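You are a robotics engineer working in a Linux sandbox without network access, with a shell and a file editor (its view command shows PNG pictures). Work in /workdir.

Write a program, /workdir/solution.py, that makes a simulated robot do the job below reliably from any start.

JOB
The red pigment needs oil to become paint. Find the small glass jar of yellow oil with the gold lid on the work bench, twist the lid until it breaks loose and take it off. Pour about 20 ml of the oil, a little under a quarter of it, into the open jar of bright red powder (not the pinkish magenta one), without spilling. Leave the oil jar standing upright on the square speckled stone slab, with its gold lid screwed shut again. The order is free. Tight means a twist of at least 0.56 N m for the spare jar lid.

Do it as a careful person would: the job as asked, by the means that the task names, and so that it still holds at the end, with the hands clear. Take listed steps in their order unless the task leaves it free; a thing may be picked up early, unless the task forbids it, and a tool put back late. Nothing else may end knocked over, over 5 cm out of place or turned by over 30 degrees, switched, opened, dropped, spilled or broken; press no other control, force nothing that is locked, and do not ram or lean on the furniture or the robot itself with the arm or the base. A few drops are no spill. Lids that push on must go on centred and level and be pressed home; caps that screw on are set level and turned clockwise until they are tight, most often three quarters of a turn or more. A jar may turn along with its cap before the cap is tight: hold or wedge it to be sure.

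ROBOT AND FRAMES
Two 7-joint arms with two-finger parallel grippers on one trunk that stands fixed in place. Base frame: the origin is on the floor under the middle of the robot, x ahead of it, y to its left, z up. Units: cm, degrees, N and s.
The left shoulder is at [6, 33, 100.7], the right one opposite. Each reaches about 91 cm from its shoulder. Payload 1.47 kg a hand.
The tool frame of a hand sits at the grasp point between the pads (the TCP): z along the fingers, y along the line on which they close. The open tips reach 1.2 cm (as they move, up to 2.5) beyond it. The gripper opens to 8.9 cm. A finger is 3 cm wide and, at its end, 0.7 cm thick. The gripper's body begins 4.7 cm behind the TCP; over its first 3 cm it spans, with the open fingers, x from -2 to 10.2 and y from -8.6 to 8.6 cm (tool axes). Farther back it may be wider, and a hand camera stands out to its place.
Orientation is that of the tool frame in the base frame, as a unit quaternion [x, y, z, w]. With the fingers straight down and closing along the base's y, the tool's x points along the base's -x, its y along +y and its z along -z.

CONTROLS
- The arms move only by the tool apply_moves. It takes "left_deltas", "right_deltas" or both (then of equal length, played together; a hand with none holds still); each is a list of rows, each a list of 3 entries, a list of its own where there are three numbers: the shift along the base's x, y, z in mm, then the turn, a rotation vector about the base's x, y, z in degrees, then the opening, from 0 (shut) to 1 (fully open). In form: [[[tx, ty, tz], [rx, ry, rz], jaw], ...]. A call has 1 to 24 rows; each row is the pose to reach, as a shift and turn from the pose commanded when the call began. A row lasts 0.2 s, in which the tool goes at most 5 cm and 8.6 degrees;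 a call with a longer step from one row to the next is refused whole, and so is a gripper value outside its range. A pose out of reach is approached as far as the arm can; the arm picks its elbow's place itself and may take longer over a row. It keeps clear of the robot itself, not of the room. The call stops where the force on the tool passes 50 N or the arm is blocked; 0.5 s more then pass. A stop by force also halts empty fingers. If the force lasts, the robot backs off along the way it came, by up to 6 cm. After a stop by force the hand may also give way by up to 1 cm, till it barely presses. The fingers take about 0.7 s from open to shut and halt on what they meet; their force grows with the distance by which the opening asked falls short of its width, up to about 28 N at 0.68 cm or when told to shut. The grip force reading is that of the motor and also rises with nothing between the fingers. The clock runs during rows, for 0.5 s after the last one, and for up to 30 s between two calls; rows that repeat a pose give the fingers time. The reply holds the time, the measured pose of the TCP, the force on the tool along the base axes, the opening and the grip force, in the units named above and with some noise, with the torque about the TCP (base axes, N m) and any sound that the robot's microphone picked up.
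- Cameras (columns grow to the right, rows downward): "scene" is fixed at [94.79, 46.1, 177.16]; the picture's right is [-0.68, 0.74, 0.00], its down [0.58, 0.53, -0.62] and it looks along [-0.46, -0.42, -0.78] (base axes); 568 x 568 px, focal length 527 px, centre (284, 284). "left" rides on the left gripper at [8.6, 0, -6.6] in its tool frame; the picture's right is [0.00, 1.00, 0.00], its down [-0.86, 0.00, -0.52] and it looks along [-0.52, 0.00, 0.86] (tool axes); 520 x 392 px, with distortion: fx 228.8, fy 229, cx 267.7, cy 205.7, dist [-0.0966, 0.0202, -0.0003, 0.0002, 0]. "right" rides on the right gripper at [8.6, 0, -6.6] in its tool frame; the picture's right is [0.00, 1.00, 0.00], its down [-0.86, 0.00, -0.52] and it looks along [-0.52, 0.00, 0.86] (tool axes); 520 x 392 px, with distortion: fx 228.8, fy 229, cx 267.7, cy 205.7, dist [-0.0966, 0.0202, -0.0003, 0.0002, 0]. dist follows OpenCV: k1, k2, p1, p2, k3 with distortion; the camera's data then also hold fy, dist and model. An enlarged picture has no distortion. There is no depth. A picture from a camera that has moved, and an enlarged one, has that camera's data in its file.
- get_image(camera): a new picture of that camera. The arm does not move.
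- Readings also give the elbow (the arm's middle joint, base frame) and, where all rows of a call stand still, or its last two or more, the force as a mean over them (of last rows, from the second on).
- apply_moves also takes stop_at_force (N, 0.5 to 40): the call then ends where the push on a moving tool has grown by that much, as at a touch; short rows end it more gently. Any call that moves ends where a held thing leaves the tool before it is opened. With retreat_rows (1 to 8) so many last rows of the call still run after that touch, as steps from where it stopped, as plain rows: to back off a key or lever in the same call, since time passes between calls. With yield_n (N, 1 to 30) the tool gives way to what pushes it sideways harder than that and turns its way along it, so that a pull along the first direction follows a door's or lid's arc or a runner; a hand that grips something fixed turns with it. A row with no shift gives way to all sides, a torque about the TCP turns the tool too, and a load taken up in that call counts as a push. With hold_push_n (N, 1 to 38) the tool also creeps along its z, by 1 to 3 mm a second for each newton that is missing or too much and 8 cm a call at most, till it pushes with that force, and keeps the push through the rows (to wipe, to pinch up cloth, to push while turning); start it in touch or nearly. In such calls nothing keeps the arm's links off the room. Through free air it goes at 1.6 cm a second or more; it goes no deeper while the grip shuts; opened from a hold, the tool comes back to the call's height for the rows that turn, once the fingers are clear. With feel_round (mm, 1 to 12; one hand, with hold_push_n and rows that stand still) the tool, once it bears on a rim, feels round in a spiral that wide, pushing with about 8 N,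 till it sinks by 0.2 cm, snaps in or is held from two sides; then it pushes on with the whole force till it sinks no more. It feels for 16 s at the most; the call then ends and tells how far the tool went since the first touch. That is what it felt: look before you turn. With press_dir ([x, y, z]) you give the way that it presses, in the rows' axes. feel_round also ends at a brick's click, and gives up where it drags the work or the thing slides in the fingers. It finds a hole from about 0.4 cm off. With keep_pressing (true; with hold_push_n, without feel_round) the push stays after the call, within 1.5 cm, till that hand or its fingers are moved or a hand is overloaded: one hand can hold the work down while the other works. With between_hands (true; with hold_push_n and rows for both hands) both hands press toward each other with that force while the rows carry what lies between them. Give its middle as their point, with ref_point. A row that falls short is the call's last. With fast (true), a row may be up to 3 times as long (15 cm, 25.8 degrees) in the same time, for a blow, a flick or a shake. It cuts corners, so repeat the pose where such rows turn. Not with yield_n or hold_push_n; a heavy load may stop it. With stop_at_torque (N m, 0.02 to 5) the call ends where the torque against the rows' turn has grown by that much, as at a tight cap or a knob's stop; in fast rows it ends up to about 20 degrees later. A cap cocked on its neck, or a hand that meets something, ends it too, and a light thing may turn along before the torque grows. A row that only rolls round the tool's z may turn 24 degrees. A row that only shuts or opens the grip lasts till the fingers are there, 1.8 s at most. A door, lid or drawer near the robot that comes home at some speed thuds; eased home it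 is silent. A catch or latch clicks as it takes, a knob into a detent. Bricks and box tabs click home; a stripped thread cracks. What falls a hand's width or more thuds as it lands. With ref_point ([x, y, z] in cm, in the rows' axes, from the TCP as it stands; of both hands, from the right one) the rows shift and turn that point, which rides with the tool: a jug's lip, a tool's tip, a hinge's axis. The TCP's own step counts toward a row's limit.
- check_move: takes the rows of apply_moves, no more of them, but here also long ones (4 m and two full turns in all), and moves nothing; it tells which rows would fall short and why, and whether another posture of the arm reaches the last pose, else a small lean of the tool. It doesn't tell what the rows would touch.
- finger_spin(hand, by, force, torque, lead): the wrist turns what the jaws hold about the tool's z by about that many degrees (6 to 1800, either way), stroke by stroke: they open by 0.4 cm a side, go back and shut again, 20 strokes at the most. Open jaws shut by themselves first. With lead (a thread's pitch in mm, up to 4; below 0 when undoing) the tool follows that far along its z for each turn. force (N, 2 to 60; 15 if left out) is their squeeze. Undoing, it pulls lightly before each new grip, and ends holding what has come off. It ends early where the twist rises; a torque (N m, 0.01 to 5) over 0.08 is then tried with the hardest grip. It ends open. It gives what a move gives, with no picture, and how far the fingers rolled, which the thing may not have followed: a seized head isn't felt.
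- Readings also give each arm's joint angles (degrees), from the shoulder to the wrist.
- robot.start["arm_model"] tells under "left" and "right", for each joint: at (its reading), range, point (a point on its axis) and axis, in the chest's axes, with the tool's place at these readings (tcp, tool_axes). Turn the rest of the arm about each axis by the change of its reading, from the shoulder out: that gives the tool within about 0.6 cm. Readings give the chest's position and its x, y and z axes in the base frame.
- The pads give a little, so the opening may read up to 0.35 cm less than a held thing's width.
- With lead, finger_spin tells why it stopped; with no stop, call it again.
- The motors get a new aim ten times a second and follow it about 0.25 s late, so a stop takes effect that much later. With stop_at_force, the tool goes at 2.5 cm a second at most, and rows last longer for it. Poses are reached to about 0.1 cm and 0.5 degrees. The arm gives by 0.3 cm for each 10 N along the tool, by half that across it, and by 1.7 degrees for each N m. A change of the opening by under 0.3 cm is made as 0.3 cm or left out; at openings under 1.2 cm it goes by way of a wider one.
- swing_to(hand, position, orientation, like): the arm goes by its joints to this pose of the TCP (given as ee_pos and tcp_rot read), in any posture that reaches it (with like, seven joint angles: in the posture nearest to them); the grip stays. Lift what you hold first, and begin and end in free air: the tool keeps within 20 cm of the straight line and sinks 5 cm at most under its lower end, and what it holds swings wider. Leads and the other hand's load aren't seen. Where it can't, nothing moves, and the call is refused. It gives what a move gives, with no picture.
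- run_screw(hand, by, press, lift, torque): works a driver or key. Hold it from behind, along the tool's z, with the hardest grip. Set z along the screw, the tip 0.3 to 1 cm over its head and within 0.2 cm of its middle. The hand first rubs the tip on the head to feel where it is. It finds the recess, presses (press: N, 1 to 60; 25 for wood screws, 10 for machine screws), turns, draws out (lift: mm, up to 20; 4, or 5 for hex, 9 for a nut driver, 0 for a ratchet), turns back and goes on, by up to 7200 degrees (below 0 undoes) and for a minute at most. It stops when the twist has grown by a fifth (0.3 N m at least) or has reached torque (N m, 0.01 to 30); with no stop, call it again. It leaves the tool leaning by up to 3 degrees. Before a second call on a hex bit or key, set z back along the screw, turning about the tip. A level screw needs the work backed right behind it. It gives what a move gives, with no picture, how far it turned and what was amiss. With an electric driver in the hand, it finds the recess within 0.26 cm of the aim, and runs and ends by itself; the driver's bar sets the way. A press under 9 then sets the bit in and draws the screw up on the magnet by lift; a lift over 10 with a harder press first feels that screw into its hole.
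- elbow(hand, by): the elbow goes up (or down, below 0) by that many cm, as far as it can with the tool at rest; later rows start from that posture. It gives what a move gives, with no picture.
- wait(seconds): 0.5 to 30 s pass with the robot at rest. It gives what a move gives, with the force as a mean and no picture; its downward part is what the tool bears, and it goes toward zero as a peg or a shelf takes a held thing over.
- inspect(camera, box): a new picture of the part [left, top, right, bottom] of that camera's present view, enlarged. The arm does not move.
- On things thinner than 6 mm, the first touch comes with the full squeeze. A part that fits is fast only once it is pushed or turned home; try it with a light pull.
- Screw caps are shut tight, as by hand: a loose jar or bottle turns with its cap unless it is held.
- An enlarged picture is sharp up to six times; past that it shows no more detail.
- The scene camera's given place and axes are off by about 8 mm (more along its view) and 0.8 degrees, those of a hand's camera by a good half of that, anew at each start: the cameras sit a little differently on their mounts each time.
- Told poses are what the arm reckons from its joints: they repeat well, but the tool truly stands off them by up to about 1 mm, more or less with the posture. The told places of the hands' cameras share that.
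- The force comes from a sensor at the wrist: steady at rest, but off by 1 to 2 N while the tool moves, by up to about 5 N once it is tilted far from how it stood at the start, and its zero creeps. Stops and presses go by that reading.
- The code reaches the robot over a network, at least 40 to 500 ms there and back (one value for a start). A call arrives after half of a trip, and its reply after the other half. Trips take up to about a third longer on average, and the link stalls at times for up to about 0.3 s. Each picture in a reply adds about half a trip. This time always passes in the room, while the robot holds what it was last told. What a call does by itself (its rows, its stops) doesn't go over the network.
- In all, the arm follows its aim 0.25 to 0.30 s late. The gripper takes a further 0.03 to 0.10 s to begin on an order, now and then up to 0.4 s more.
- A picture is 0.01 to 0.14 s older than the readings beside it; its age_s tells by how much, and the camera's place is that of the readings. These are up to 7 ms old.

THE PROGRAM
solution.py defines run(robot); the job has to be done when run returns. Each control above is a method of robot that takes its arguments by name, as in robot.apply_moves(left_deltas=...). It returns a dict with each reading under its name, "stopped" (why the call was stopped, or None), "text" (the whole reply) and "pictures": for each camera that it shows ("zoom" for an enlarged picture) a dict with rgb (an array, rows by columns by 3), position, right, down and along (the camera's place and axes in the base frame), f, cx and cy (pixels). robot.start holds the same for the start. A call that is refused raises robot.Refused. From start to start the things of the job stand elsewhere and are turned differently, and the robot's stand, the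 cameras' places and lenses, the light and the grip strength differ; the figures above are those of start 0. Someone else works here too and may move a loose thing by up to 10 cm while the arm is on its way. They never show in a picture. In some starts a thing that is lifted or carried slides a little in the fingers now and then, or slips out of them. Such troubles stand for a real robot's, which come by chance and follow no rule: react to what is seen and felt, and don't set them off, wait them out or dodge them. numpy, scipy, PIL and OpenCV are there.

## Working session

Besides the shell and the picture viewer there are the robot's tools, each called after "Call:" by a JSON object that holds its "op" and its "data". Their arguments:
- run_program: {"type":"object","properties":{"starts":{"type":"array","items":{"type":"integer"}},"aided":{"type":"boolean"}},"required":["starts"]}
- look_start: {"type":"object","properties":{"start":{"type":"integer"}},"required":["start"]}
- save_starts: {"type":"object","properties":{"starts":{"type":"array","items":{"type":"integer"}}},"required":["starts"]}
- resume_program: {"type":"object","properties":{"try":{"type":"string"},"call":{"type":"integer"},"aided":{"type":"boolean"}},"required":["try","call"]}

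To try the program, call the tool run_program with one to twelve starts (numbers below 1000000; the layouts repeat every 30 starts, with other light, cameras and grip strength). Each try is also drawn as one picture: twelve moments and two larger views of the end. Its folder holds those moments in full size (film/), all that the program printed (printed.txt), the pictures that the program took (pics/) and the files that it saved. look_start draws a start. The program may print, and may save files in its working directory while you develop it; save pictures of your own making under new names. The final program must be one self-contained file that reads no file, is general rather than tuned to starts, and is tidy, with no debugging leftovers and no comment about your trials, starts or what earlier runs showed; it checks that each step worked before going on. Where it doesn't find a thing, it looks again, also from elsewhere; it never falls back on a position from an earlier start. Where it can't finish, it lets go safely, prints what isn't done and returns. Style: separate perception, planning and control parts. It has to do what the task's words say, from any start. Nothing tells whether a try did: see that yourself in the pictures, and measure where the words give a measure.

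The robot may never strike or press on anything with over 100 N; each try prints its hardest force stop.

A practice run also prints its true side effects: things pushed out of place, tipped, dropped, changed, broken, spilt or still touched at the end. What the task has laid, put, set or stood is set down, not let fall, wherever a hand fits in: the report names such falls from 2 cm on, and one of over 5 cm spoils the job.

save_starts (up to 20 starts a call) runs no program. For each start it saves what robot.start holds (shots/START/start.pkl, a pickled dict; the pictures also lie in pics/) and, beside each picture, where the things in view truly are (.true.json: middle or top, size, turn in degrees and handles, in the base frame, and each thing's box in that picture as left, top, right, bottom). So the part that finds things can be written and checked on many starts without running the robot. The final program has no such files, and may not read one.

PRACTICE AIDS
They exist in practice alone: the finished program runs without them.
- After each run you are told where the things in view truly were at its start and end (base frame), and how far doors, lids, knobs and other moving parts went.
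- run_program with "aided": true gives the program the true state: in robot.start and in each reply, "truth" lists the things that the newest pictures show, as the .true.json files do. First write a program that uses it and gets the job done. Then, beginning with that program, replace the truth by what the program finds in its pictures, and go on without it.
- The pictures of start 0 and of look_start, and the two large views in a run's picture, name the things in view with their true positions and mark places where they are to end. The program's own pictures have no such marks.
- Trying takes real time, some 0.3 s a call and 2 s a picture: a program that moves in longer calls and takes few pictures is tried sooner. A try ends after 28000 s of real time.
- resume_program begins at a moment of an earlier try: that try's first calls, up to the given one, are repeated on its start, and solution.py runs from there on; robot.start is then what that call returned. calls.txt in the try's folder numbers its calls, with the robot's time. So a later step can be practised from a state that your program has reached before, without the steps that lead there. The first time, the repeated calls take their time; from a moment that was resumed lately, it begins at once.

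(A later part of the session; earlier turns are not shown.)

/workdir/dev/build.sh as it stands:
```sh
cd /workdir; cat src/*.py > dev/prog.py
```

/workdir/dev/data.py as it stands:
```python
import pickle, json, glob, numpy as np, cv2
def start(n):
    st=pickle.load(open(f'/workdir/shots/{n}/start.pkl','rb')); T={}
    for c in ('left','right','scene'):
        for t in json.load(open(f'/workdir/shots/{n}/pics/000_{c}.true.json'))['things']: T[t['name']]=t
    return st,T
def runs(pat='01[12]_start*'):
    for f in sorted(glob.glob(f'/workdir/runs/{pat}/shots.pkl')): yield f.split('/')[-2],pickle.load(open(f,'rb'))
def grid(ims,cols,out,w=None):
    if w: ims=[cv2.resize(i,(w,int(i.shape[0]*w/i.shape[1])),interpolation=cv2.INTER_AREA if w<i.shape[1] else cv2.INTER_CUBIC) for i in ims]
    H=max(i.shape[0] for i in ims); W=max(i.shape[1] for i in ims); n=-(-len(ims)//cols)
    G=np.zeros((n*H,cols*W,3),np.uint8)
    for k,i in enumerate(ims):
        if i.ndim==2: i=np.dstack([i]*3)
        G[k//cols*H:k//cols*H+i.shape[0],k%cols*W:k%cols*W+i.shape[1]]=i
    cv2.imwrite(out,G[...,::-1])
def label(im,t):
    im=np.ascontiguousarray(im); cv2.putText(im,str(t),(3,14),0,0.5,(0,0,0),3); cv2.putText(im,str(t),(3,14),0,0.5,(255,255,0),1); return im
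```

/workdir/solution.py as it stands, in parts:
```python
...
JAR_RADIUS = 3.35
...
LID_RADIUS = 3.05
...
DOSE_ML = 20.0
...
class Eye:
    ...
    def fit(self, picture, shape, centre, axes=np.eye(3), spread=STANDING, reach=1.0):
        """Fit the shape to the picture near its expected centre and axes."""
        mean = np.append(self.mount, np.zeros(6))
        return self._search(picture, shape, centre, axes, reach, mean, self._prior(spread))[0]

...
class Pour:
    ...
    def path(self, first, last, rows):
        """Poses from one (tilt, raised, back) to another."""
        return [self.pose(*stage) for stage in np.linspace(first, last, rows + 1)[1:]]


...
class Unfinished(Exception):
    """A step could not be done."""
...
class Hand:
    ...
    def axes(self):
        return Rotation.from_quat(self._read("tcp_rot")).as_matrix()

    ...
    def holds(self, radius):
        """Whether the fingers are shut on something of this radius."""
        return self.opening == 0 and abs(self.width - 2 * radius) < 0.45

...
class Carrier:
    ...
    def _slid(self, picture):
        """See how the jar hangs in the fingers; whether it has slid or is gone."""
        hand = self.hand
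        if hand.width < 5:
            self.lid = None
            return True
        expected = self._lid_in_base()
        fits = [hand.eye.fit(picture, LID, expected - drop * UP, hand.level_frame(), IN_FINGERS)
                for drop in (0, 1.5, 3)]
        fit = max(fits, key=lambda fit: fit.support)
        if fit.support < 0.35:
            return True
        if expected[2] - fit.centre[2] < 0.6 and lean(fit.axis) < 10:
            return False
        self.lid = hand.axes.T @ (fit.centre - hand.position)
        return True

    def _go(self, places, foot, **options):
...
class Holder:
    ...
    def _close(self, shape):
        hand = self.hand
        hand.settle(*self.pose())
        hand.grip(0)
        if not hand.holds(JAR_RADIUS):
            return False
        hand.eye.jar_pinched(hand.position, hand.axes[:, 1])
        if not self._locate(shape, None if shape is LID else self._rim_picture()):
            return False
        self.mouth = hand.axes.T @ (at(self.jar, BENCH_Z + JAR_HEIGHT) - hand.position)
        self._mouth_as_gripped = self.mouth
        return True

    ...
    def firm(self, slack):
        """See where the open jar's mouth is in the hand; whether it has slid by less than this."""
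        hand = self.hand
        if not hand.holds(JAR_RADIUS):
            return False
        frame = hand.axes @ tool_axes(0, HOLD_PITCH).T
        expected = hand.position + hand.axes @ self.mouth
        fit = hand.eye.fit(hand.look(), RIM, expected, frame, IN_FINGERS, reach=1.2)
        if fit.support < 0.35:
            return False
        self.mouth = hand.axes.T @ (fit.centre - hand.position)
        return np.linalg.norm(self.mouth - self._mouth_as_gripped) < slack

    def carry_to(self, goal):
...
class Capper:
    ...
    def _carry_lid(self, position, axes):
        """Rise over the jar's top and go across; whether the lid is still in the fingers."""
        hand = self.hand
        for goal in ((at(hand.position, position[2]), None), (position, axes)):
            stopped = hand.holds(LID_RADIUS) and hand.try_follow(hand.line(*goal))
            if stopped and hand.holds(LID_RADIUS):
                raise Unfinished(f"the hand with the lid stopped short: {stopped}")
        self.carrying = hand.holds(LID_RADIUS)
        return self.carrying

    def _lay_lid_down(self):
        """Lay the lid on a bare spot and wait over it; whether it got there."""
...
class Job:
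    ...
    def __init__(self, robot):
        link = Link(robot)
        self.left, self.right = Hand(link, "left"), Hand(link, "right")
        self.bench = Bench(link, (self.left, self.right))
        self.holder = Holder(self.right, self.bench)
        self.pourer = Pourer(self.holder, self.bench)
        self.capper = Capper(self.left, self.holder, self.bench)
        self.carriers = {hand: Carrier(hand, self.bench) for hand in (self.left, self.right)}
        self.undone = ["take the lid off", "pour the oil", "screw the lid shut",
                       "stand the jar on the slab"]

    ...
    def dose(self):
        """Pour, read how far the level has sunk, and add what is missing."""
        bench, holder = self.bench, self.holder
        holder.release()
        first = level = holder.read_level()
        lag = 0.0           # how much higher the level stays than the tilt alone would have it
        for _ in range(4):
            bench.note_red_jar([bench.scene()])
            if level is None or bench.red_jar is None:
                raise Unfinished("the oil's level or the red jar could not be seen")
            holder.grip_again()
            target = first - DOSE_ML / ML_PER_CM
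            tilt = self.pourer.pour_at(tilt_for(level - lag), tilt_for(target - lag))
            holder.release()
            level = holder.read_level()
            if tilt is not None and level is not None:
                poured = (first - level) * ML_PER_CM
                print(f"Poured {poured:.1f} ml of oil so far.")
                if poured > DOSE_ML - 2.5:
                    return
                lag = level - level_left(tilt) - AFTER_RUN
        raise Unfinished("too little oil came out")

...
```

View /workdir/dev/o.png

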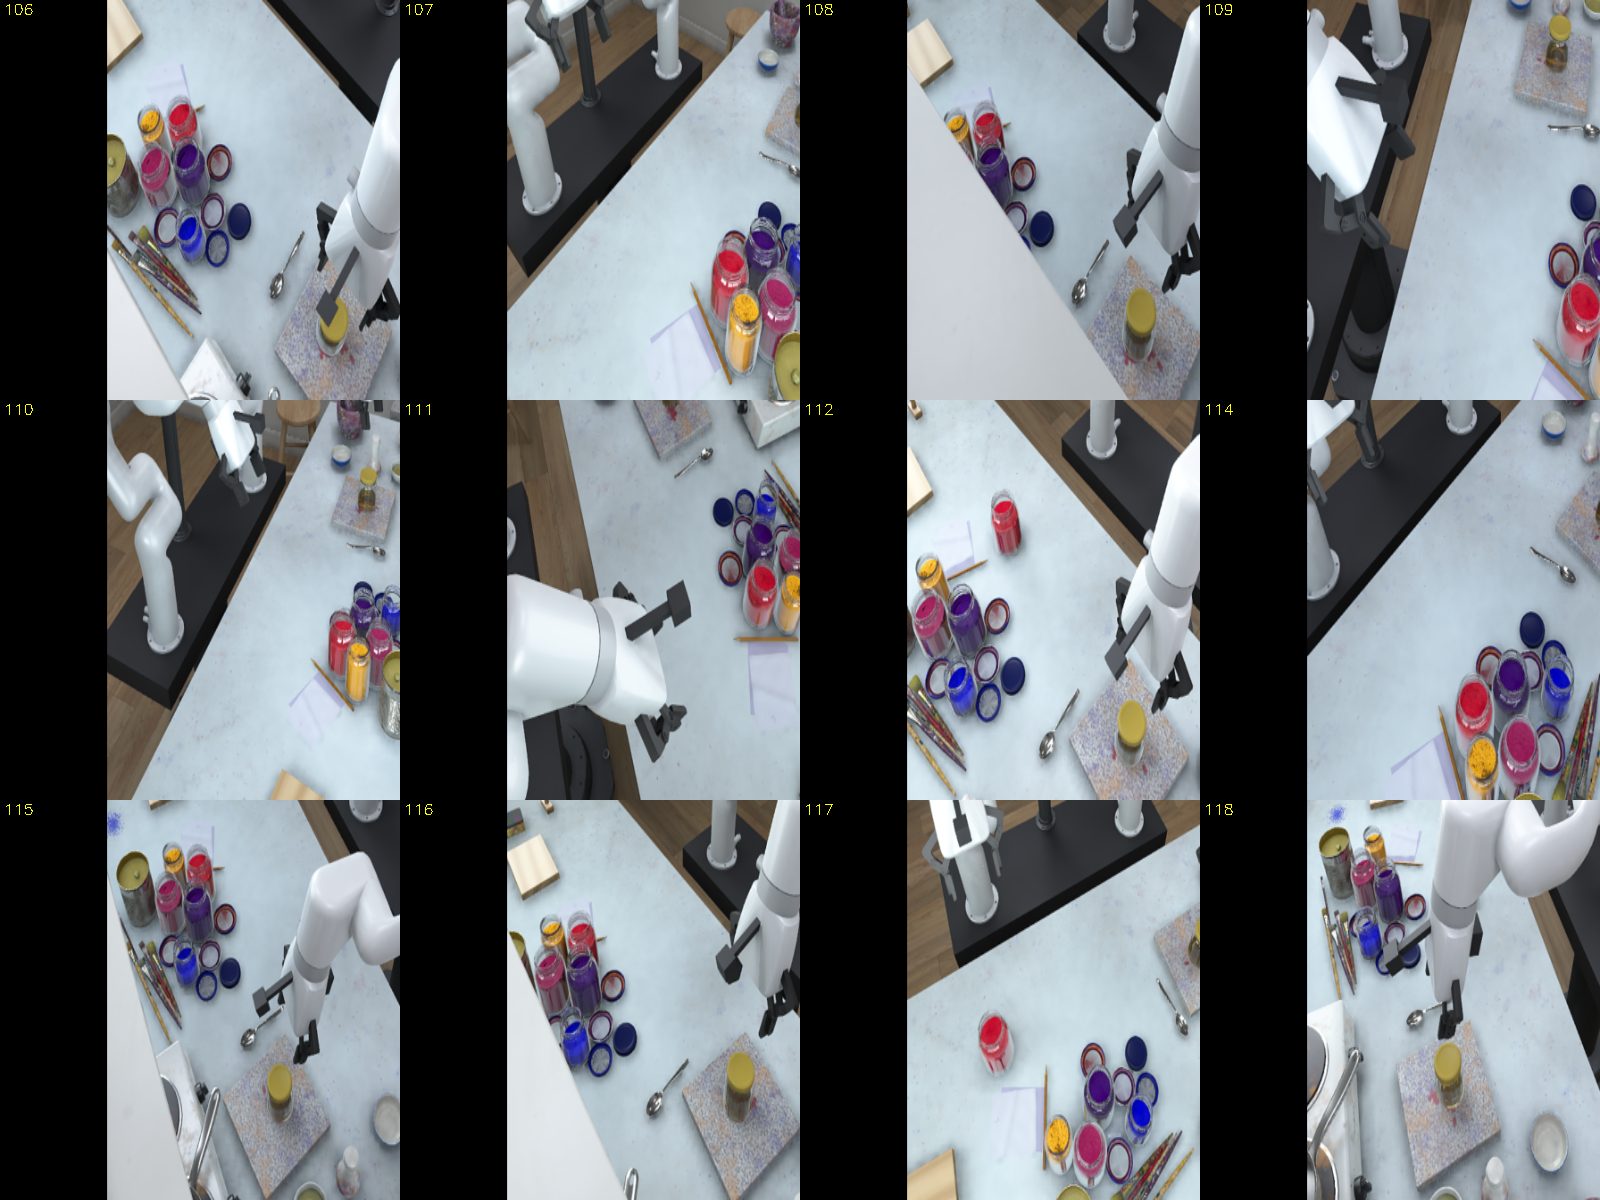

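View /workdir/dev/o2.png

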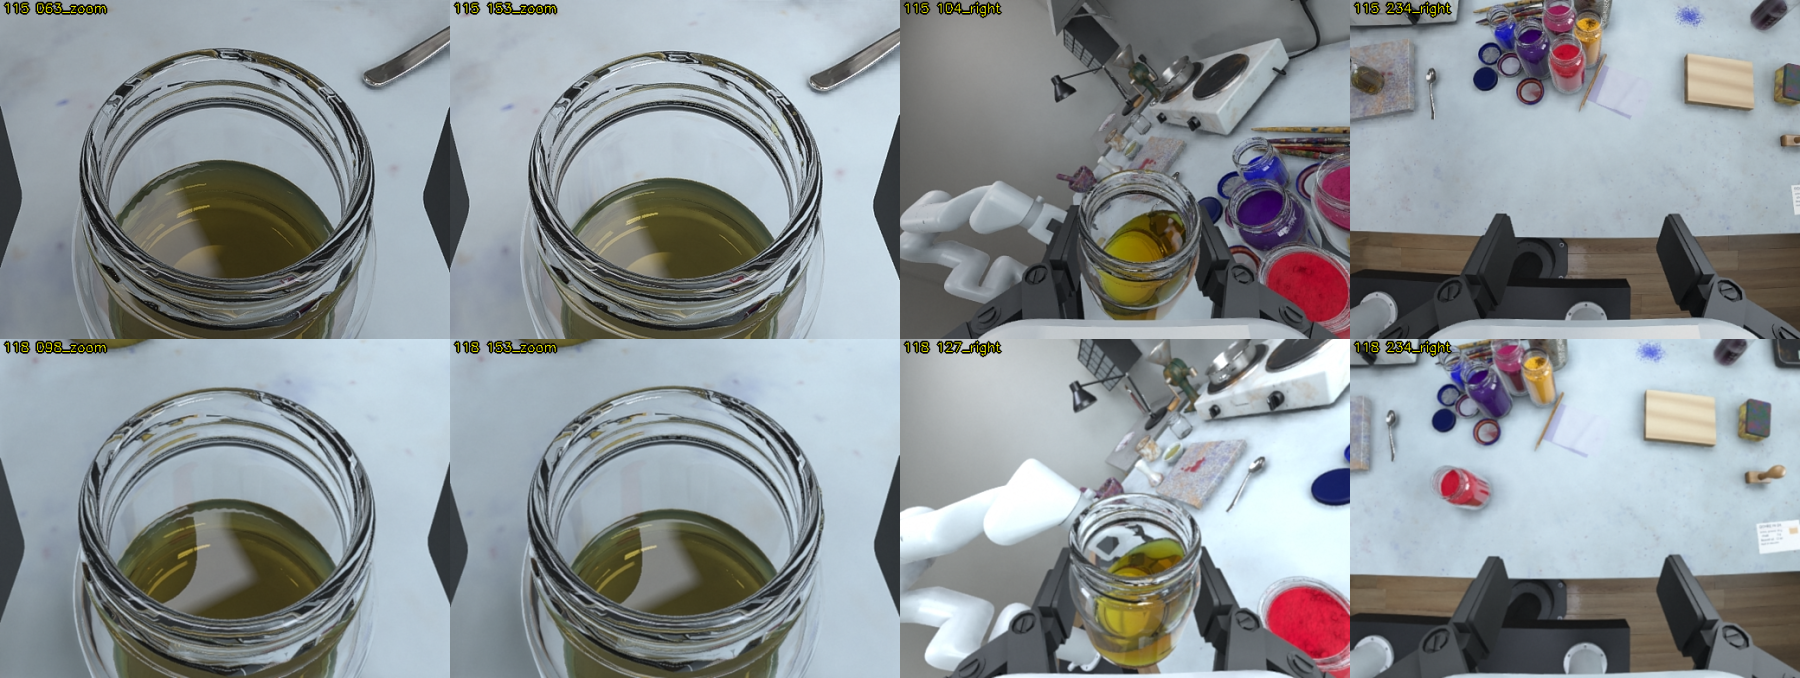

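```bash
cd /workdir && cp solution.py dev/solution_023.py && cat > /tmp/e.py <<'E'
import sys; sys.path.insert(0,'/workdir/dev'); from ed import *
sub(F,'''        if hand.width < 5:
            self.lid = None
''','''        if hand.width < 5:
            print("The shut jar slipped out of the fingers.")
            self.lid = None
''')
sub(F,'''        self.lid = hand.axes.T @ (fit.centre - hand.position)
        return True
''','''        print("The shut jar slid in the fingers.")
        self.lid = hand.axes.T @ (fit.centre - hand.position)
        return True
''')
sub(F,'''        if not hand.holds(JAR_RADIUS):
            return False
        frame =''','''        if not hand.holds(JAR_RADIUS):
            print("The open jar slipped out of the fingers.")
            return False
        frame =''')
sub(F,'''        return np.linalg.norm(self.mouth - self._mouth_as_gripped) < slack
''','''        slid = np.linalg.norm(self.mouth - self._mouth_as_gripped)
        if slid >= slack:
            print(f"The open jar slid in the fingers by {slid:.1f} cm.")
        return slid < slack
''')
sub(F,'''        self.carrying = hand.holds(LID_RADIUS)
''','''        self.carrying = hand.holds(LID_RADIUS)
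        if not self.carrying:
            print("The lid slipped out of the fingers.")
''')
sub(F,'''                if poured > DOSE_ML - 2.5:
''','''                if poured > DOSE_ML + 5:
                    raise Unfinished("too much oil came out")
                if poured > DOSE_ML - 2.5:
''')
sub(F,'"pour the oil"','"pour 20 ml of oil"',2)
E
python /tmp/e.py; sh dev/build.sh; cat src/*.py > solution.py; awk 'length>100{print FILENAME":"FNR": "length": "$0}' solution.py; python -c "import solution; print('ok')"; diff dev/solution_023.py solution.py | grep -c '^>'
```

```text
ok
13
```

Call:
{"op": "run_program", "data": {"starts": [120,121,122,123,124,125,126,127,128,129,130,131]}}

```text
start 120: the program ran to its end; ended at 351 s after 226 calls; force stops 0; side effects: none; picture: runs/024_start120/film.png
truly, at the start (base frame, cm): spare jar middle [43.3, -22.9, 90.3], turned 86.0 degrees; red pigment jar middle [56.4, -28.1, 91.7], turned -155.0 degrees; granite grinding slab middle [73.1, 33.5, 87.0], turned -175.0 degrees; spare jar lid middle [43.3, -22.9, 94.3], turned 86.0 degrees
truly, at the end (base frame, cm): spare jar middle [73.1, 33.4, 92.3], turned 152.0 degrees; red pigment jar middle [56.4, -28.1, 91.7], turned -155.0 degrees; granite grinding slab middle [73.1, 33.5, 87.0], turned -175.0 degrees; spare jar lid middle [73.1, 33.4, 96.3], turned -148.0 degrees; porcelain muller middle [63.5, 51.0, 91.1], turned -90.0 degrees; pigment spoon middle [70.0, 17.5, 86.7], turned 5.0 degrees; left hot plate heat dial middle [89.9, 42.5, 90.3], turned to 210.0 degrees (shut 210.0, open 0.0); dish of linseed oil middle [74.5, 51.5, 87.5], turned -90.0 degrees; right hot plate heat dial middle [89.9, 22.5, 90.3], turned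 to 210.0 degrees (shut 210.0, open 0.0); water bath pan middle [97.7, 38.0, 97.6], turned -140.0 degrees; weighing dish middle [50.0, 49.0, 87.5], turned -90.0 degrees; open empty jar middle [85.5, 58.0, 90.3], turned -90.0 degrees; hot plate middle [102.5, 32.5, 90.2], turned -90.0 degrees; navy jar lid middle [73.4, 3.1, 86.5], turned -90.0 degrees; blue-stained jar lid middle [80.5, 2.4, 86.5], turned 90.0 degrees; mug of ochre chips middle [73.0, 70.0, 90.0], turned 110.0 degrees
truly, parts that move: right hot plate heat dial turns from 210 (shut) to 0 (open) degrees: 210 at the start, 210 to 210 on the way, 210 at the end; left hot plate heat dial turns from 210 (shut) to 0 (open) degrees: 210 at the start, 210 to 210 on the way, 210 at the end
Poured 18.6 ml of oil so far.
The shut jar slid in the fingers.
All steps are done.

start 121: the program ran to its end; ended at 263 s after 218 calls; force stops 0; side effects: none; picture: runs/024_start121/film.png
truly, at the start (base frame, cm): spare jar middle [55.2, -9.1, 90.3], turned 23.0 degrees; red pigment jar middle [46.6, -25.0, 91.7], turned -180.0 degrees; granite grinding slab middle [62.0, 34.6, 87.0], turned -5.0 degrees; spare jar lid middle [55.2, -9.1, 94.3], turned 23.0 degrees
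truly, at the end (base frame, cm): spare jar middle [60.7, 34.5, 92.3], turned 69.0 degrees; red pigment jar middle [46.6, -25.0, 91.7], turned -180.0 degrees; granite grinding slab middle [62.0, 34.6, 87.0], turned -5.0 degrees; spare jar lid middle [60.7, 34.5, 96.3], turned 141.0 degrees; porcelain muller middle [58.5, 51.0, 91.1], turned -90.0 degrees; pigment spoon middle [65.0, 17.5, 86.7], turned 5.0 degrees; dish of linseed oil middle [69.5, 51.5, 87.5], turned -90.0 degrees; weighing dish middle [45.0, 49.0, 87.5], turned -90.0 degrees; left hot plate heat dial middle [84.8, 42.5, 90.3], turned to 210.0 degrees (shut 210.0, open 0.0); right hot plate heat dial middle [84.8, 22.5, 90.3], turned to 210.0 degrees (shut 210.0, open 0.0); open empty jar middle [80.5, 58.0, 90.3], turned -90.0 degrees; water bath pan middle [92.7, 38.1, 97.6], turned -140.0 degrees; navy jar lid middle [68.4, 3.1, 86.5], turned -90.0 degrees; mortar middle [43.6, 66.0, 90.5], turned -60.0 degrees; mug of ochre chips middle [68.0, 70.0, 90.0], turned 110.0 degrees; white tissue middle [64.7, -32.4, 86.1], its own corners [[61.8, -25.0, 86.1], [57.7, -36.2, 86.0], [67.5, -39.8, 86.0], [71.6, -28.6, 86.2]], 100% lying open
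truly, parts that move: right hot plate heat dial turns from 210 (shut) to 0 (open) degrees: 210 at the start, 210 to 210 on the way, 210 at the end; left hot plate heat dial turns from 210 (shut) to 0 (open) degrees: 210 at the start, 210 to 210 on the way, 210 at the end
Poured 18.9 ml of oil so far.
All steps are done.

start 122: the program ran to its end; ended at 294 s after 213 calls; force stops 0; side effects: none; picture: runs/024_start122/film.png
truly, at the start (base frame, cm): spare jar middle [46.6, -9.0, 90.3], turned -36.0 degrees; red pigment jar middle [73.2, -18.3, 91.7], turned -90.0 degrees; granite grinding slab middle [68.7, 34.3, 87.0], turned -173.0 degrees; spare jar lid middle [46.6, -9.0, 94.3], turned -36.0 degrees
truly, at the end (base frame, cm): spare jar middle [68.8, 32.8, 92.3], turned -1.0 degrees; red pigment jar middle [73.2, -18.3, 91.7], turned -90.0 degrees; granite grinding slab middle [68.7, 34.3, 87.0], turned -173.0 degrees; spare jar lid middle [68.8, 32.8, 96.3], turned 69.0 degrees; porcelain muller middle [63.5, 51.0, 91.1], turned -90.0 degrees; pigment spoon middle [70.0, 17.5, 86.7], turned 5.0 degrees; dish of linseed oil middle [74.5, 51.5, 87.5], turned -90.0 degrees; left hot plate heat dial middle [89.9, 42.5, 90.3], turned to 210.0 degrees (shut 210.0, open 0.0); right hot plate heat dial middle [89.9, 22.5, 90.3], turned to 210.0 degrees (shut 210.0, open 0.0); weighing dish middle [50.0, 49.0, 87.5], turned -90.0 degrees; water bath pan middle [97.7, 38.0, 97.6], turned -140.0 degrees; open empty jar middle [85.5, 58.0, 90.3], turned -90.0 degrees; navy jar lid middle [73.4, 3.1, 86.5], turned -90.0 degrees; hot plate middle [102.5, 32.5, 90.2], turned -90.0 degrees; blue-stained jar lid middle [80.5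, 2.4, 86.5], turned 90.0 degrees; mug of ochre chips middle [73.0, 70.0, 90.0], turned 110.0 degrees
truly, parts that move: right hot plate heat dial turns from 210 (shut) to 0 (open) degrees: 210 at the start, 210 to 210 on the way, 210 at the end; left hot plate heat dial turns from 210 (shut) to 0 (open) degrees: 210 at the start, 210 to 210 on the way, 210 at the end
Poured 20.0 ml of oil so far.
All steps are done.

start 123: the program ran to its end; ended at 330 s after 227 calls; force stops 0; side effects: none; picture: runs/024_start123/film.png
truly, at the start (base frame, cm): spare jar middle [57.4, -35.3, 90.3], turned 57.0 degrees; red pigment jar middle [84.8, -40.5, 91.7], turned 111.0 degrees; granite grinding slab middle [71.5, 28.5, 87.0], turned -87.0 degrees
truly, at the end (base frame, cm): spare jar middle [71.3, 28.1, 92.3], turned 133.0 degrees; red pigment jar middle [84.8, -40.5, 91.7], turned 111.0 degrees; granite grinding slab middle [71.5, 28.5, 87.0], turned -87.0 degrees; spare jar lid middle [71.3, 28.1, 96.3], turned -163.0 degrees; porcelain muller middle [63.5, 46.0, 91.1], turned -90.0 degrees; pigment spoon middle [70.0, 12.5, 86.7], turned 5.0 degrees; left hot plate heat dial middle [89.9, 37.5, 90.3], turned to 210.0 degrees (shut 210.0, open 0.0); dish of linseed oil middle [74.5, 46.5, 87.5], turned -90.0 degrees; right hot plate heat dial middle [89.9, 17.5, 90.3], turned to 210.0 degrees (shut 210.0, open 0.0); water bath pan middle [97.7, 33.0, 97.6], turned -140.0 degrees; weighing dish middle [50.0, 44.0, 87.5], turned -90.0 degrees; open empty jar middle [85.5, 53.0, 90.3], turned -90.0 degrees; hot plate middle [102.5, 27.5, 90.2], turned -90.0 degrees; navy jar lid middle [73.4, -1.9, 86.5], turned -90.0 degrees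; blue-stained jar lid middle [80.5, -2.6, 86.5], turned 90.0 degrees; mug of ochre chips middle [73.0, 65.0, 90.0], turned 110.0 degrees
truly, parts that move: right hot plate heat dial turns from 210 (shut) to 0 (open) degrees: 210 at the start, 210 to 210 on the way, 210 at the end; left hot plate heat dial turns from 210 (shut) to 0 (open) degrees: 210 at the start, 210 to 210 on the way, 210 at the end
Poured 20.7 ml of oil so far.
All steps are done.

start 124: the program ran to its end; ended at 280 s after 212 calls; force stops 0; side effects: none; picture: runs/024_start124/film.png
truly, at the start (base frame, cm): spare jar middle [43.0, -23.0, 90.3], turned -12.0 degrees; red pigment jar middle [63.2, -23.3, 91.7], turned -90.0 degrees; granite grinding slab middle [63.2, 28.2, 87.0], turned 174.0 degrees; spare jar lid middle [43.0, -23.0, 94.3], turned -12.0 degrees; pigment spoon middle [60.0, 12.5, 86.7], turned 5.0 degrees; navy jar lid middle [63.4, -1.9, 86.5], turned -90.0 degrees; red-stained jar lid middle [59.7, -13.8, 86.5], turned 90.0 degrees
truly, at the end (base frame, cm): spare jar middle [63.8, 26.9, 92.3], turned 45.0 degrees; red pigment jar middle [63.2, -23.3, 91.7], turned -90.0 degrees; granite grinding slab middle [63.2, 28.2, 87.0], turned 174.0 degrees; spare jar lid middle [63.8, 26.9, 96.3], turned 108.0 degrees; right hot plate heat dial middle [79.9, 17.5, 90.3], turned to 210.0 degrees (shut 210.0, open 0.0); left hot plate heat dial middle [79.9, 37.5, 90.3], turned to 210.0 degrees (shut 210.0, open 0.0); pigment spoon middle [60.0, 12.5, 86.7], turned 5.0 degrees; porcelain muller middle [53.5, 46.0, 91.1], turned -90.0 degrees; dish of linseed oil middle [64.5, 46.5, 87.5], turned -90.0 degrees; water bath pan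 middle [87.7, 33.1, 97.6], turned -140.0 degrees; hot plate middle [92.5, 27.5, 90.2], turned -90.0 degrees; open empty jar middle [75.5, 53.0, 90.3], turned -90.0 degrees; navy jar lid middle [63.4, -1.9, 86.5], turned -90.0 degrees; weighing dish middle [40.0, 44.0, 87.5], turned -90.0 degrees; dried dye root middle [70.6, -28.3, 95.1], turned -115.0 degrees; blue-stained jar lid middle [70.5, -2.6, 86.5], turned 90.0 degrees
truly, parts that move: right hot plate heat dial turns from 210 (shut) to 0 (open) degrees: 210 at the start, 210 to 210 on the way, 210 at the end; left hot plate heat dial turns from 210 (shut) to 0 (open) degrees: 210 at the start, 210 to 210 on the way, 210 at the end
Poured 21.0 ml of oil so far.
All steps are done.

start 125: the program ran to its end; ended at 267 s after 211 calls; force stops 0; side effects: none; picture: runs/024_start125/film.png
truly, at the start (base frame, cm): spare jar middle [51.5, -8.1, 90.3], turned 126.0 degrees; red pigment jar middle [73.2, -23.3, 91.7], turned -90.0 degrees; granite grinding slab middle [51.6, 27.7, 87.0], turned -178.0 degrees; spare jar lid middle [51.5, -8.1, 94.3], turned 126.0 degrees
truly, at the end (base frame, cm): spare jar middle [49.7, 26.0, 92.3], turned 168.0 degrees; red pigment jar middle [73.2, -23.3, 91.7], turned -90.0 degrees; granite grinding slab middle [51.6, 27.7, 87.0], turned -178.0 degrees; spare jar lid middle [49.7, 26.0, 96.3], turned -129.0 degrees; weighing dish middle [50.0, 44.0, 87.5], turned -90.0 degrees; porcelain muller middle [63.5, 46.0, 91.1], turned -90.0 degrees; pigment spoon middle [70.0, 12.5, 86.7], turned 5.0 degrees; dish of linseed oil middle [74.5, 46.5, 87.5], turned -90.0 degrees; pestle middle [45.7, 62.9, 95.4], turned -34.0 degrees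; mortar middle [48.6, 61.0, 90.5], turned -60.0 degrees; navy jar lid middle [73.4, -1.9, 86.5], turned -90.0 degrees
truly, parts that move: right hot plate heat dial turns from 210 (shut) to 0 (open) degrees: 210 at the start, 210 to 210 on the way, 210 at the end
Poured 20.6 ml of oil so far.
All steps are done.

start 126: the program ran to its end; ended at 302 s after 205 calls; force stops 0; side effects: none; picture: runs/024_start126/film.png
truly, at the start (base frame, cm): spare jar middle [45.7, -20.9, 90.3], turned 4.0 degrees; red pigment jar middle [68.2, -18.3, 91.7], turned -90.0 degrees; granite grinding slab middle [51.4, 31.8, 87.0], turned -174.0 degrees; spare jar lid middle [45.7, -20.9, 94.3], turned 4.0 degrees
truly, at the end (base frame, cm): spare jar middle [52.5, 30.4, 92.3], turned 61.0 degrees; red pigment jar middle [68.2, -18.3, 91.7], turned -90.0 degrees; granite grinding slab middle [51.4, 31.8, 87.0], turned -174.0 degrees; spare jar lid middle [52.5, 30.4, 96.3], turned 121.0 degrees; porcelain muller middle [58.5, 51.0, 91.1], turned -90.0 degrees; weighing dish middle [45.0, 49.0, 87.5], turned -90.0 degrees; pigment spoon middle [65.0, 17.5, 86.7], turned 5.0 degrees; dish of linseed oil middle [69.5, 51.5, 87.5], turned -90.0 degrees; right hot plate heat dial middle [84.9, 22.5, 90.3], turned to 210.0 degrees (shut 210.0, open 0.0); navy jar lid middle [68.4, 3.1, 86.5], turned -90.0 degrees; white tissue middle [64.7, -32.4, 86.1], its own corners [[61.8, -25.0, 86.1], [57.7, -36.2, 86.0], [67.5, -39.8, 86.0], [71.6, -28.6, 86.2]], 100% lying open; mortar middle [43.6, 66.0, 90.5], turned -60.0 degrees; lilac tissue middle [64.9, -30.3, 86.0], its own corners [[62.7, -22.6, 86.0], [57.6, -33.5, 86.0], [67.1, -37.9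, 86.0], [72.2, -27.1, 86.0]], 100% lying open; pestle middle [40.7, 67.9, 95.4], turned -34.0 degrees; blue-stained jar lid middle [75.5, 2.4, 86.5], turned 90.0 degrees; pencil middle [67.1, -24.2, 86.3], turned 157.0 degrees
truly, parts that move: right hot plate heat dial turns from 210 (shut) to 0 (open) degrees: 210 at the start, 210 to 210 on the way, 210 at the end
Poured 20.0 ml of oil so far.
All steps are done.

start 127: the program ran to its end; ended at 290 s after 220 calls; force stops 0; side effects: none; picture: runs/024_start127/film.png
truly, at the start (base frame, cm): spare jar middle [34.7, -10.2, 90.3], turned 8.0 degrees; red pigment jar middle [68.2, -28.3, 91.7], turned -90.0 degrees; granite grinding slab middle [65.4, 24.9, 87.0], turned -84.0 degrees; spare jar lid middle [34.7, -10.2, 94.3], turned 8.0 degrees
truly, at the end (base frame, cm): spare jar middle [63.8, 23.4, 92.3], turned 39.0 degrees; red pigment jar middle [68.2, -28.3, 91.7], turned -90.0 degrees; granite grinding slab middle [65.4, 24.9, 87.0], turned -84.0 degrees; spare jar lid middle [63.8, 23.4, 96.3], turned 102.0 degrees; porcelain muller middle [58.5, 41.0, 91.1], turned -90.0 degrees; pigment spoon middle [65.0, 7.5, 86.7], turned 5.0 degrees; dish of linseed oil middle [69.5, 41.5, 87.5], turned -90.0 degrees; left hot plate heat dial middle [84.8, 32.5, 90.3], turned to 210.0 degrees (shut 210.0, open 0.0); right hot plate heat dial middle [84.8, 12.5, 90.3], turned to 210.0 degrees (shut 210.0, open 0.0); weighing dish middle [45.0, 39.0, 87.5], turned -90.0 degrees; water bath pan middle [92.7, 28.1, 97.6], turned -140.0 degrees; open empty jar middle [80.5, 48.0, 90.3], turned -90.0 degrees; navy jar lid middle [68.4, -6.9, 86.5], turned -90.0 degrees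; hot plate middle [97.5, 22.5, 90.2], turned -90.0 degrees; blue-stained jar lid middle [75.5, -7.6, 86.5], turned 90.0 degrees; mug of ochre chips middle [68.0, 60.0, 90.0], turned 110.0 degrees
truly, parts that move: right hot plate heat dial turns from 210 (shut) to 0 (open) degrees: 210 at the start, 210 to 210 on the way, 210 at the end; left hot plate heat dial turns from 210 (shut) to 0 (open) degrees: 210 at the start, 210 to 210 on the way, 210 at the end
Poured 22.2 ml of oil so far.
All steps are done.

start 128: the program ran to its end; ended at 311 s after 211 calls; force stops 0; side effects: none; picture: runs/024_start128/film.png
truly, at the start (base frame, cm): spare jar middle [53.3, -9.4, 90.3], turned -14.0 degrees; red pigment jar middle [57.4, -34.1, 91.7], turned -96.0 degrees; granite grinding slab middle [67.1, 27.4, 87.0], turned -88.0 degrees; spare jar lid middle [53.3, -9.4, 94.3], turned -14.0 degrees
truly, at the end (base frame, cm): spare jar middle [66.5, 26.5, 92.3], turned 30.0 degrees; red pigment jar middle [57.4, -34.1, 91.7], turned -96.0 degrees; granite grinding slab middle [67.1, 27.4, 87.0], turned -88.0 degrees; spare jar lid middle [66.5, 26.5, 96.3], turned 95.0 degrees; pigment spoon middle [70.0, 12.5, 86.7], turned 5.0 degrees; porcelain muller middle [63.5, 46.0, 91.1], turned -90.0 degrees; dish of linseed oil middle [74.5, 46.5, 87.5], turned -90.0 degrees; right hot plate heat dial middle [89.8, 17.5, 90.3], turned to 210.0 degrees (shut 210.0, open 0.0); left hot plate heat dial middle [89.8, 37.5, 90.3], turned to 210.0 degrees (shut 210.0, open 0.0); weighing dish middle [50.0, 44.0, 87.5], turned -90.0 degrees; navy jar lid middle [73.4, -1.9, 86.5], turned -90.0 degrees; open empty jar middle [85.5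, 53.0, 90.3], turned -90.0 degrees; blue-stained jar lid middle [80.5, -2.6, 86.5], turned 90.0 degrees; hot plate middle [102.5, 27.5, 90.2], turned -90.0 degrees; mug of ochre chips middle [73.0, 65.0, 90.0], turned 110.0 degrees; mortar middle [48.6, 61.0, 90.5], turned -60.0 degrees
truly, parts that move: right hot plate heat dial turns from 210 (shut) to 0 (open) degrees: 210 at the start, 210 to 210 on the way, 210 at the end; left hot plate heat dial turns from 210 (shut) to 0 (open) degrees: 210 at the start, 210 to 210 on the way, 210 at the end
Poured 20.7 ml of oil so far.
All steps are done.

start 129: the program ran to its end; ended at 323 s after 244 calls; force stops 0; side effects: none; picture: runs/024_start129/film.png
truly, at the start (base frame, cm): spare jar middle [32.6, -28.0, 90.3], turned -20.0 degrees; red pigment jar middle [46.0, -19.7, 91.7], turned 167.0 degrees; granite grinding slab middle [70.2, 24.2, 87.0], turned 78.0 degrees; spare jar lid middle [32.6, -28.0, 94.3], turned -20.0 degrees
truly, at the end (base frame, cm): spare jar middle [69.6, 24.5, 92.3], turned 65.0 degrees; red pigment jar middle [46.0, -19.7, 91.7], turned 167.0 degrees; granite grinding slab middle [70.2, 24.2, 87.0], turned 78.0 degrees; spare jar lid middle [69.6, 24.5, 96.3], turned 120.0 degrees; left hot plate heat dial middle [84.9, 32.5, 90.3], turned to 210.0 degrees (shut 210.0, open 0.0); right hot plate heat dial middle [84.9, 12.5, 90.3], turned to 210.0 degrees (shut 210.0, open 0.0); porcelain muller middle [58.5, 41.0, 91.1], turned -90.0 degrees; dish of linseed oil middle [69.5, 41.5, 87.5], turned -90.0 degrees; pigment spoon middle [65.0, 7.5, 86.7], turned 5.0 degrees; water bath pan middle [92.7, 28.0, 97.6], turned -140.0 degrees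; open empty jar middle [80.5, 48.0, 90.3], turned -90.0 degrees; hot plate middle [97.5, 22.5, 90.2], turned -90.0 degrees; weighing dish middle [45.0, 39.0, 87.5], turned -90.0 degrees; navy jar lid middle [68.4, -6.9, 86.5], turned -90.0 degrees; mug of ochre chips middle [68.0, 60.0, 90.0], turned 110.0 degrees; blue-stained jar lid middle [75.5, -7.6, 86.5], turned 90.0 degrees
truly, parts that move: right hot plate heat dial turns from 210 (shut) to 0 (open) degrees: 210 at the start, 210 to 210 on the way, 210 at the end; left hot plate heat dial turns from 210 (shut) to 0 (open) degrees: 210 at the start, 210 to 210 on the way, 210 at the end
The open jar slid in the fingers by 1.3 cm.
The open jar slipped out of the fingers.
The open jar slipped out of the fingers.
Poured 19.8 ml of oil so far.
All steps are done.

start 130: the program ran to its end; ended at 310 s after 187 calls; force stops 0; side effects: none; picture: runs/024_start130/film.png
truly, at the start (base frame, cm): spare jar middle [45.0, 5.3, 90.3], turned 4.0 degrees; red pigment jar middle [52.2, -38.9, 91.7], turned 159.0 degrees; granite grinding slab middle [69.3, 27.7, 87.0], turned 85.0 degrees; spare jar lid middle [45.0, 5.3, 94.3], turned 4.0 degrees
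truly, at the end (base frame, cm): spare jar middle [69.9, 27.0, 92.3], turned 34.0 degrees; red pigment jar middle [52.2, -38.9, 91.7], turned 159.0 degrees; granite grinding slab middle [69.3, 27.7, 87.0], turned 85.0 degrees; spare jar lid middle [69.9, 27.0, 96.3], turned 97.0 degrees; right hot plate heat dial middle [84.9, 17.5, 90.3], turned to 210.0 degrees (shut 210.0, open 0.0); left hot plate heat dial middle [84.9, 37.5, 90.3], turned to 210.0 degrees (shut 210.0, open 0.0); pigment spoon middle [65.0, 12.5, 86.7], turned 5.0 degrees; porcelain muller middle [58.5, 46.0, 91.1], turned -90.0 degrees; dish of linseed oil middle [69.5, 46.5, 87.5], turned -90.0 degrees; water bath pan middle [92.7, 33.0, 97.6], turned -140.0 degrees; hot plate middle [97.5, 27.5, 90.2], turned -90.0 degrees; open empty jar middle [80.5, 53.0, 90.3], turned -90.0 degrees; navy jar lid middle [68.4, -1.9, 86.5], turned -90.0 degrees; weighing dish middle [45.0, 44.0, 87.5], turned -90.0 degrees; blue-stained jar lid middle [75.5, -2.6, 86.5], turned 90.0 degrees; white tissue middle [64.7, -37.4, 86.1], its own corners [[61.8, -30.0, 86.1], [57.7, -41.2, 86.0], [67.5, -44.8, 86.0], [71.6, -33.6, 86.2]], 100% lying open
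truly, parts that move: right hot plate heat dial turns from 210 (shut) to 0 (open) degrees: 210 at the start, 210 to 210 on the way, 210 at the end; left hot plate heat dial turns from 210 (shut) to 0 (open) degrees: 210 at the start, 210 to 210 on the way, 210 at the end
Poured 18.9 ml of oil so far.
All steps are done.

start 131: the program ran to its end; ended at 252 s after 213 calls; force stops 0; side effects: none; picture: runs/024_start131/film.png
truly, at the start (base frame, cm): spare jar middle [32.6, -7.6, 90.3], turned -18.0 degrees; red pigment jar middle [47.4, -32.3, 91.7], turned -106.0 degrees; granite grinding slab middle [66.5, 23.5, 87.0], turned -87.0 degrees; spare jar lid middle [32.6, -7.6, 94.3], turned -18.0 degrees; pigment spoon middle [65.0, 7.5, 86.7], turned 5.0 degrees; weighing dish middle [45.0, 39.0, 87.5], turned -90.0 degrees
truly, at the end (base frame, cm): spare jar middle [66.3, 23.1, 92.3], turned 8.0 degrees; red pigment jar middle [47.4, -32.3, 91.7], turned -106.0 degrees; granite grinding slab middle [66.5, 23.5, 87.0], turned -87.0 degrees; spare jar lid middle [66.3, 23.1, 96.3], turned 70.0 degrees; porcelain muller middle [58.5, 41.0, 91.1], turned -90.0 degrees; pigment spoon middle [65.0, 7.5, 86.7], turned 5.0 degrees; left hot plate heat dial middle [84.9, 32.5, 90.3], turned to 210.0 degrees (shut 210.0, open 0.0); right hot plate heat dial middle [84.9, 12.5, 90.3], turned to 210.0 degrees (shut 210.0, open 0.0); dish of linseed oil middle [69.5, 41.5, 87.5], turned -90.0 degrees; water bath pan middle [92.7, 28.0, 97.6], turned -140.0 degrees; open empty jar middle [80.5, 48.0, 90.3], turned -90.0 degrees; weighing dish middle [45.0, 39.0, 87.5], turned -90.0 degrees; hot plate middle [97.5, 22.5, 90.2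], turned -90.0 degrees; navy jar lid middle [68.4, -6.9, 86.5], turned -90.0 degrees; blue-stained jar lid middle [75.5, -7.6, 86.5], turned 90.0 degrees; mug of ochre chips middle [68.0, 60.0, 90.0], turned 110.0 degrees
truly, parts that move: right hot plate heat dial turns from 210 (shut) to 0 (open) degrees: 210 at the start, 210 to 210 on the way, 210 at the end; left hot plate heat dial turns from 210 (shut) to 0 (open) degrees: 210 at the start, 210 to 210 on the way, 210 at the end
Poured 21.0 ml of oil so far.
All steps are done.
```

```bash
cd /workdir && cat > dev/vv2.py <<'E'
import sys; sys.path.insert(0,'/workdir/dev')
from data import *
d=sys.argv[1]; lo,hi=int(sys.argv[2]),int(sys.argv[3])
rd=lambda f: cv2.imread(f)[...,::-1]
ims=[]
for f in sorted(glob.glob(f'/workdir/runs/{d}/pics/*_right.png')):
    n=int(f.split('/')[-1][:3])
    if lo<=n<=hi:
        j=json.load(open(f[:-3]+'json')); ims.append(label(rd(f).copy(),f"{n} cam {np.round(j['position'],1)}"))
print(len(ims)); grid(ims[:30],6,'/workdir/dev/o.png',w=330)
E
ls runs/024_start129/pics | grep zoom.png | tr '\n' ' '; python dev/vv2.py 024_start129 112 205
```

```text
101_zoom.png 105_zoom.png 111_zoom.png 133_zoom.png 159_zoom.png 198_zoom.png 202_zoom.png 207_zoom.png 21
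```

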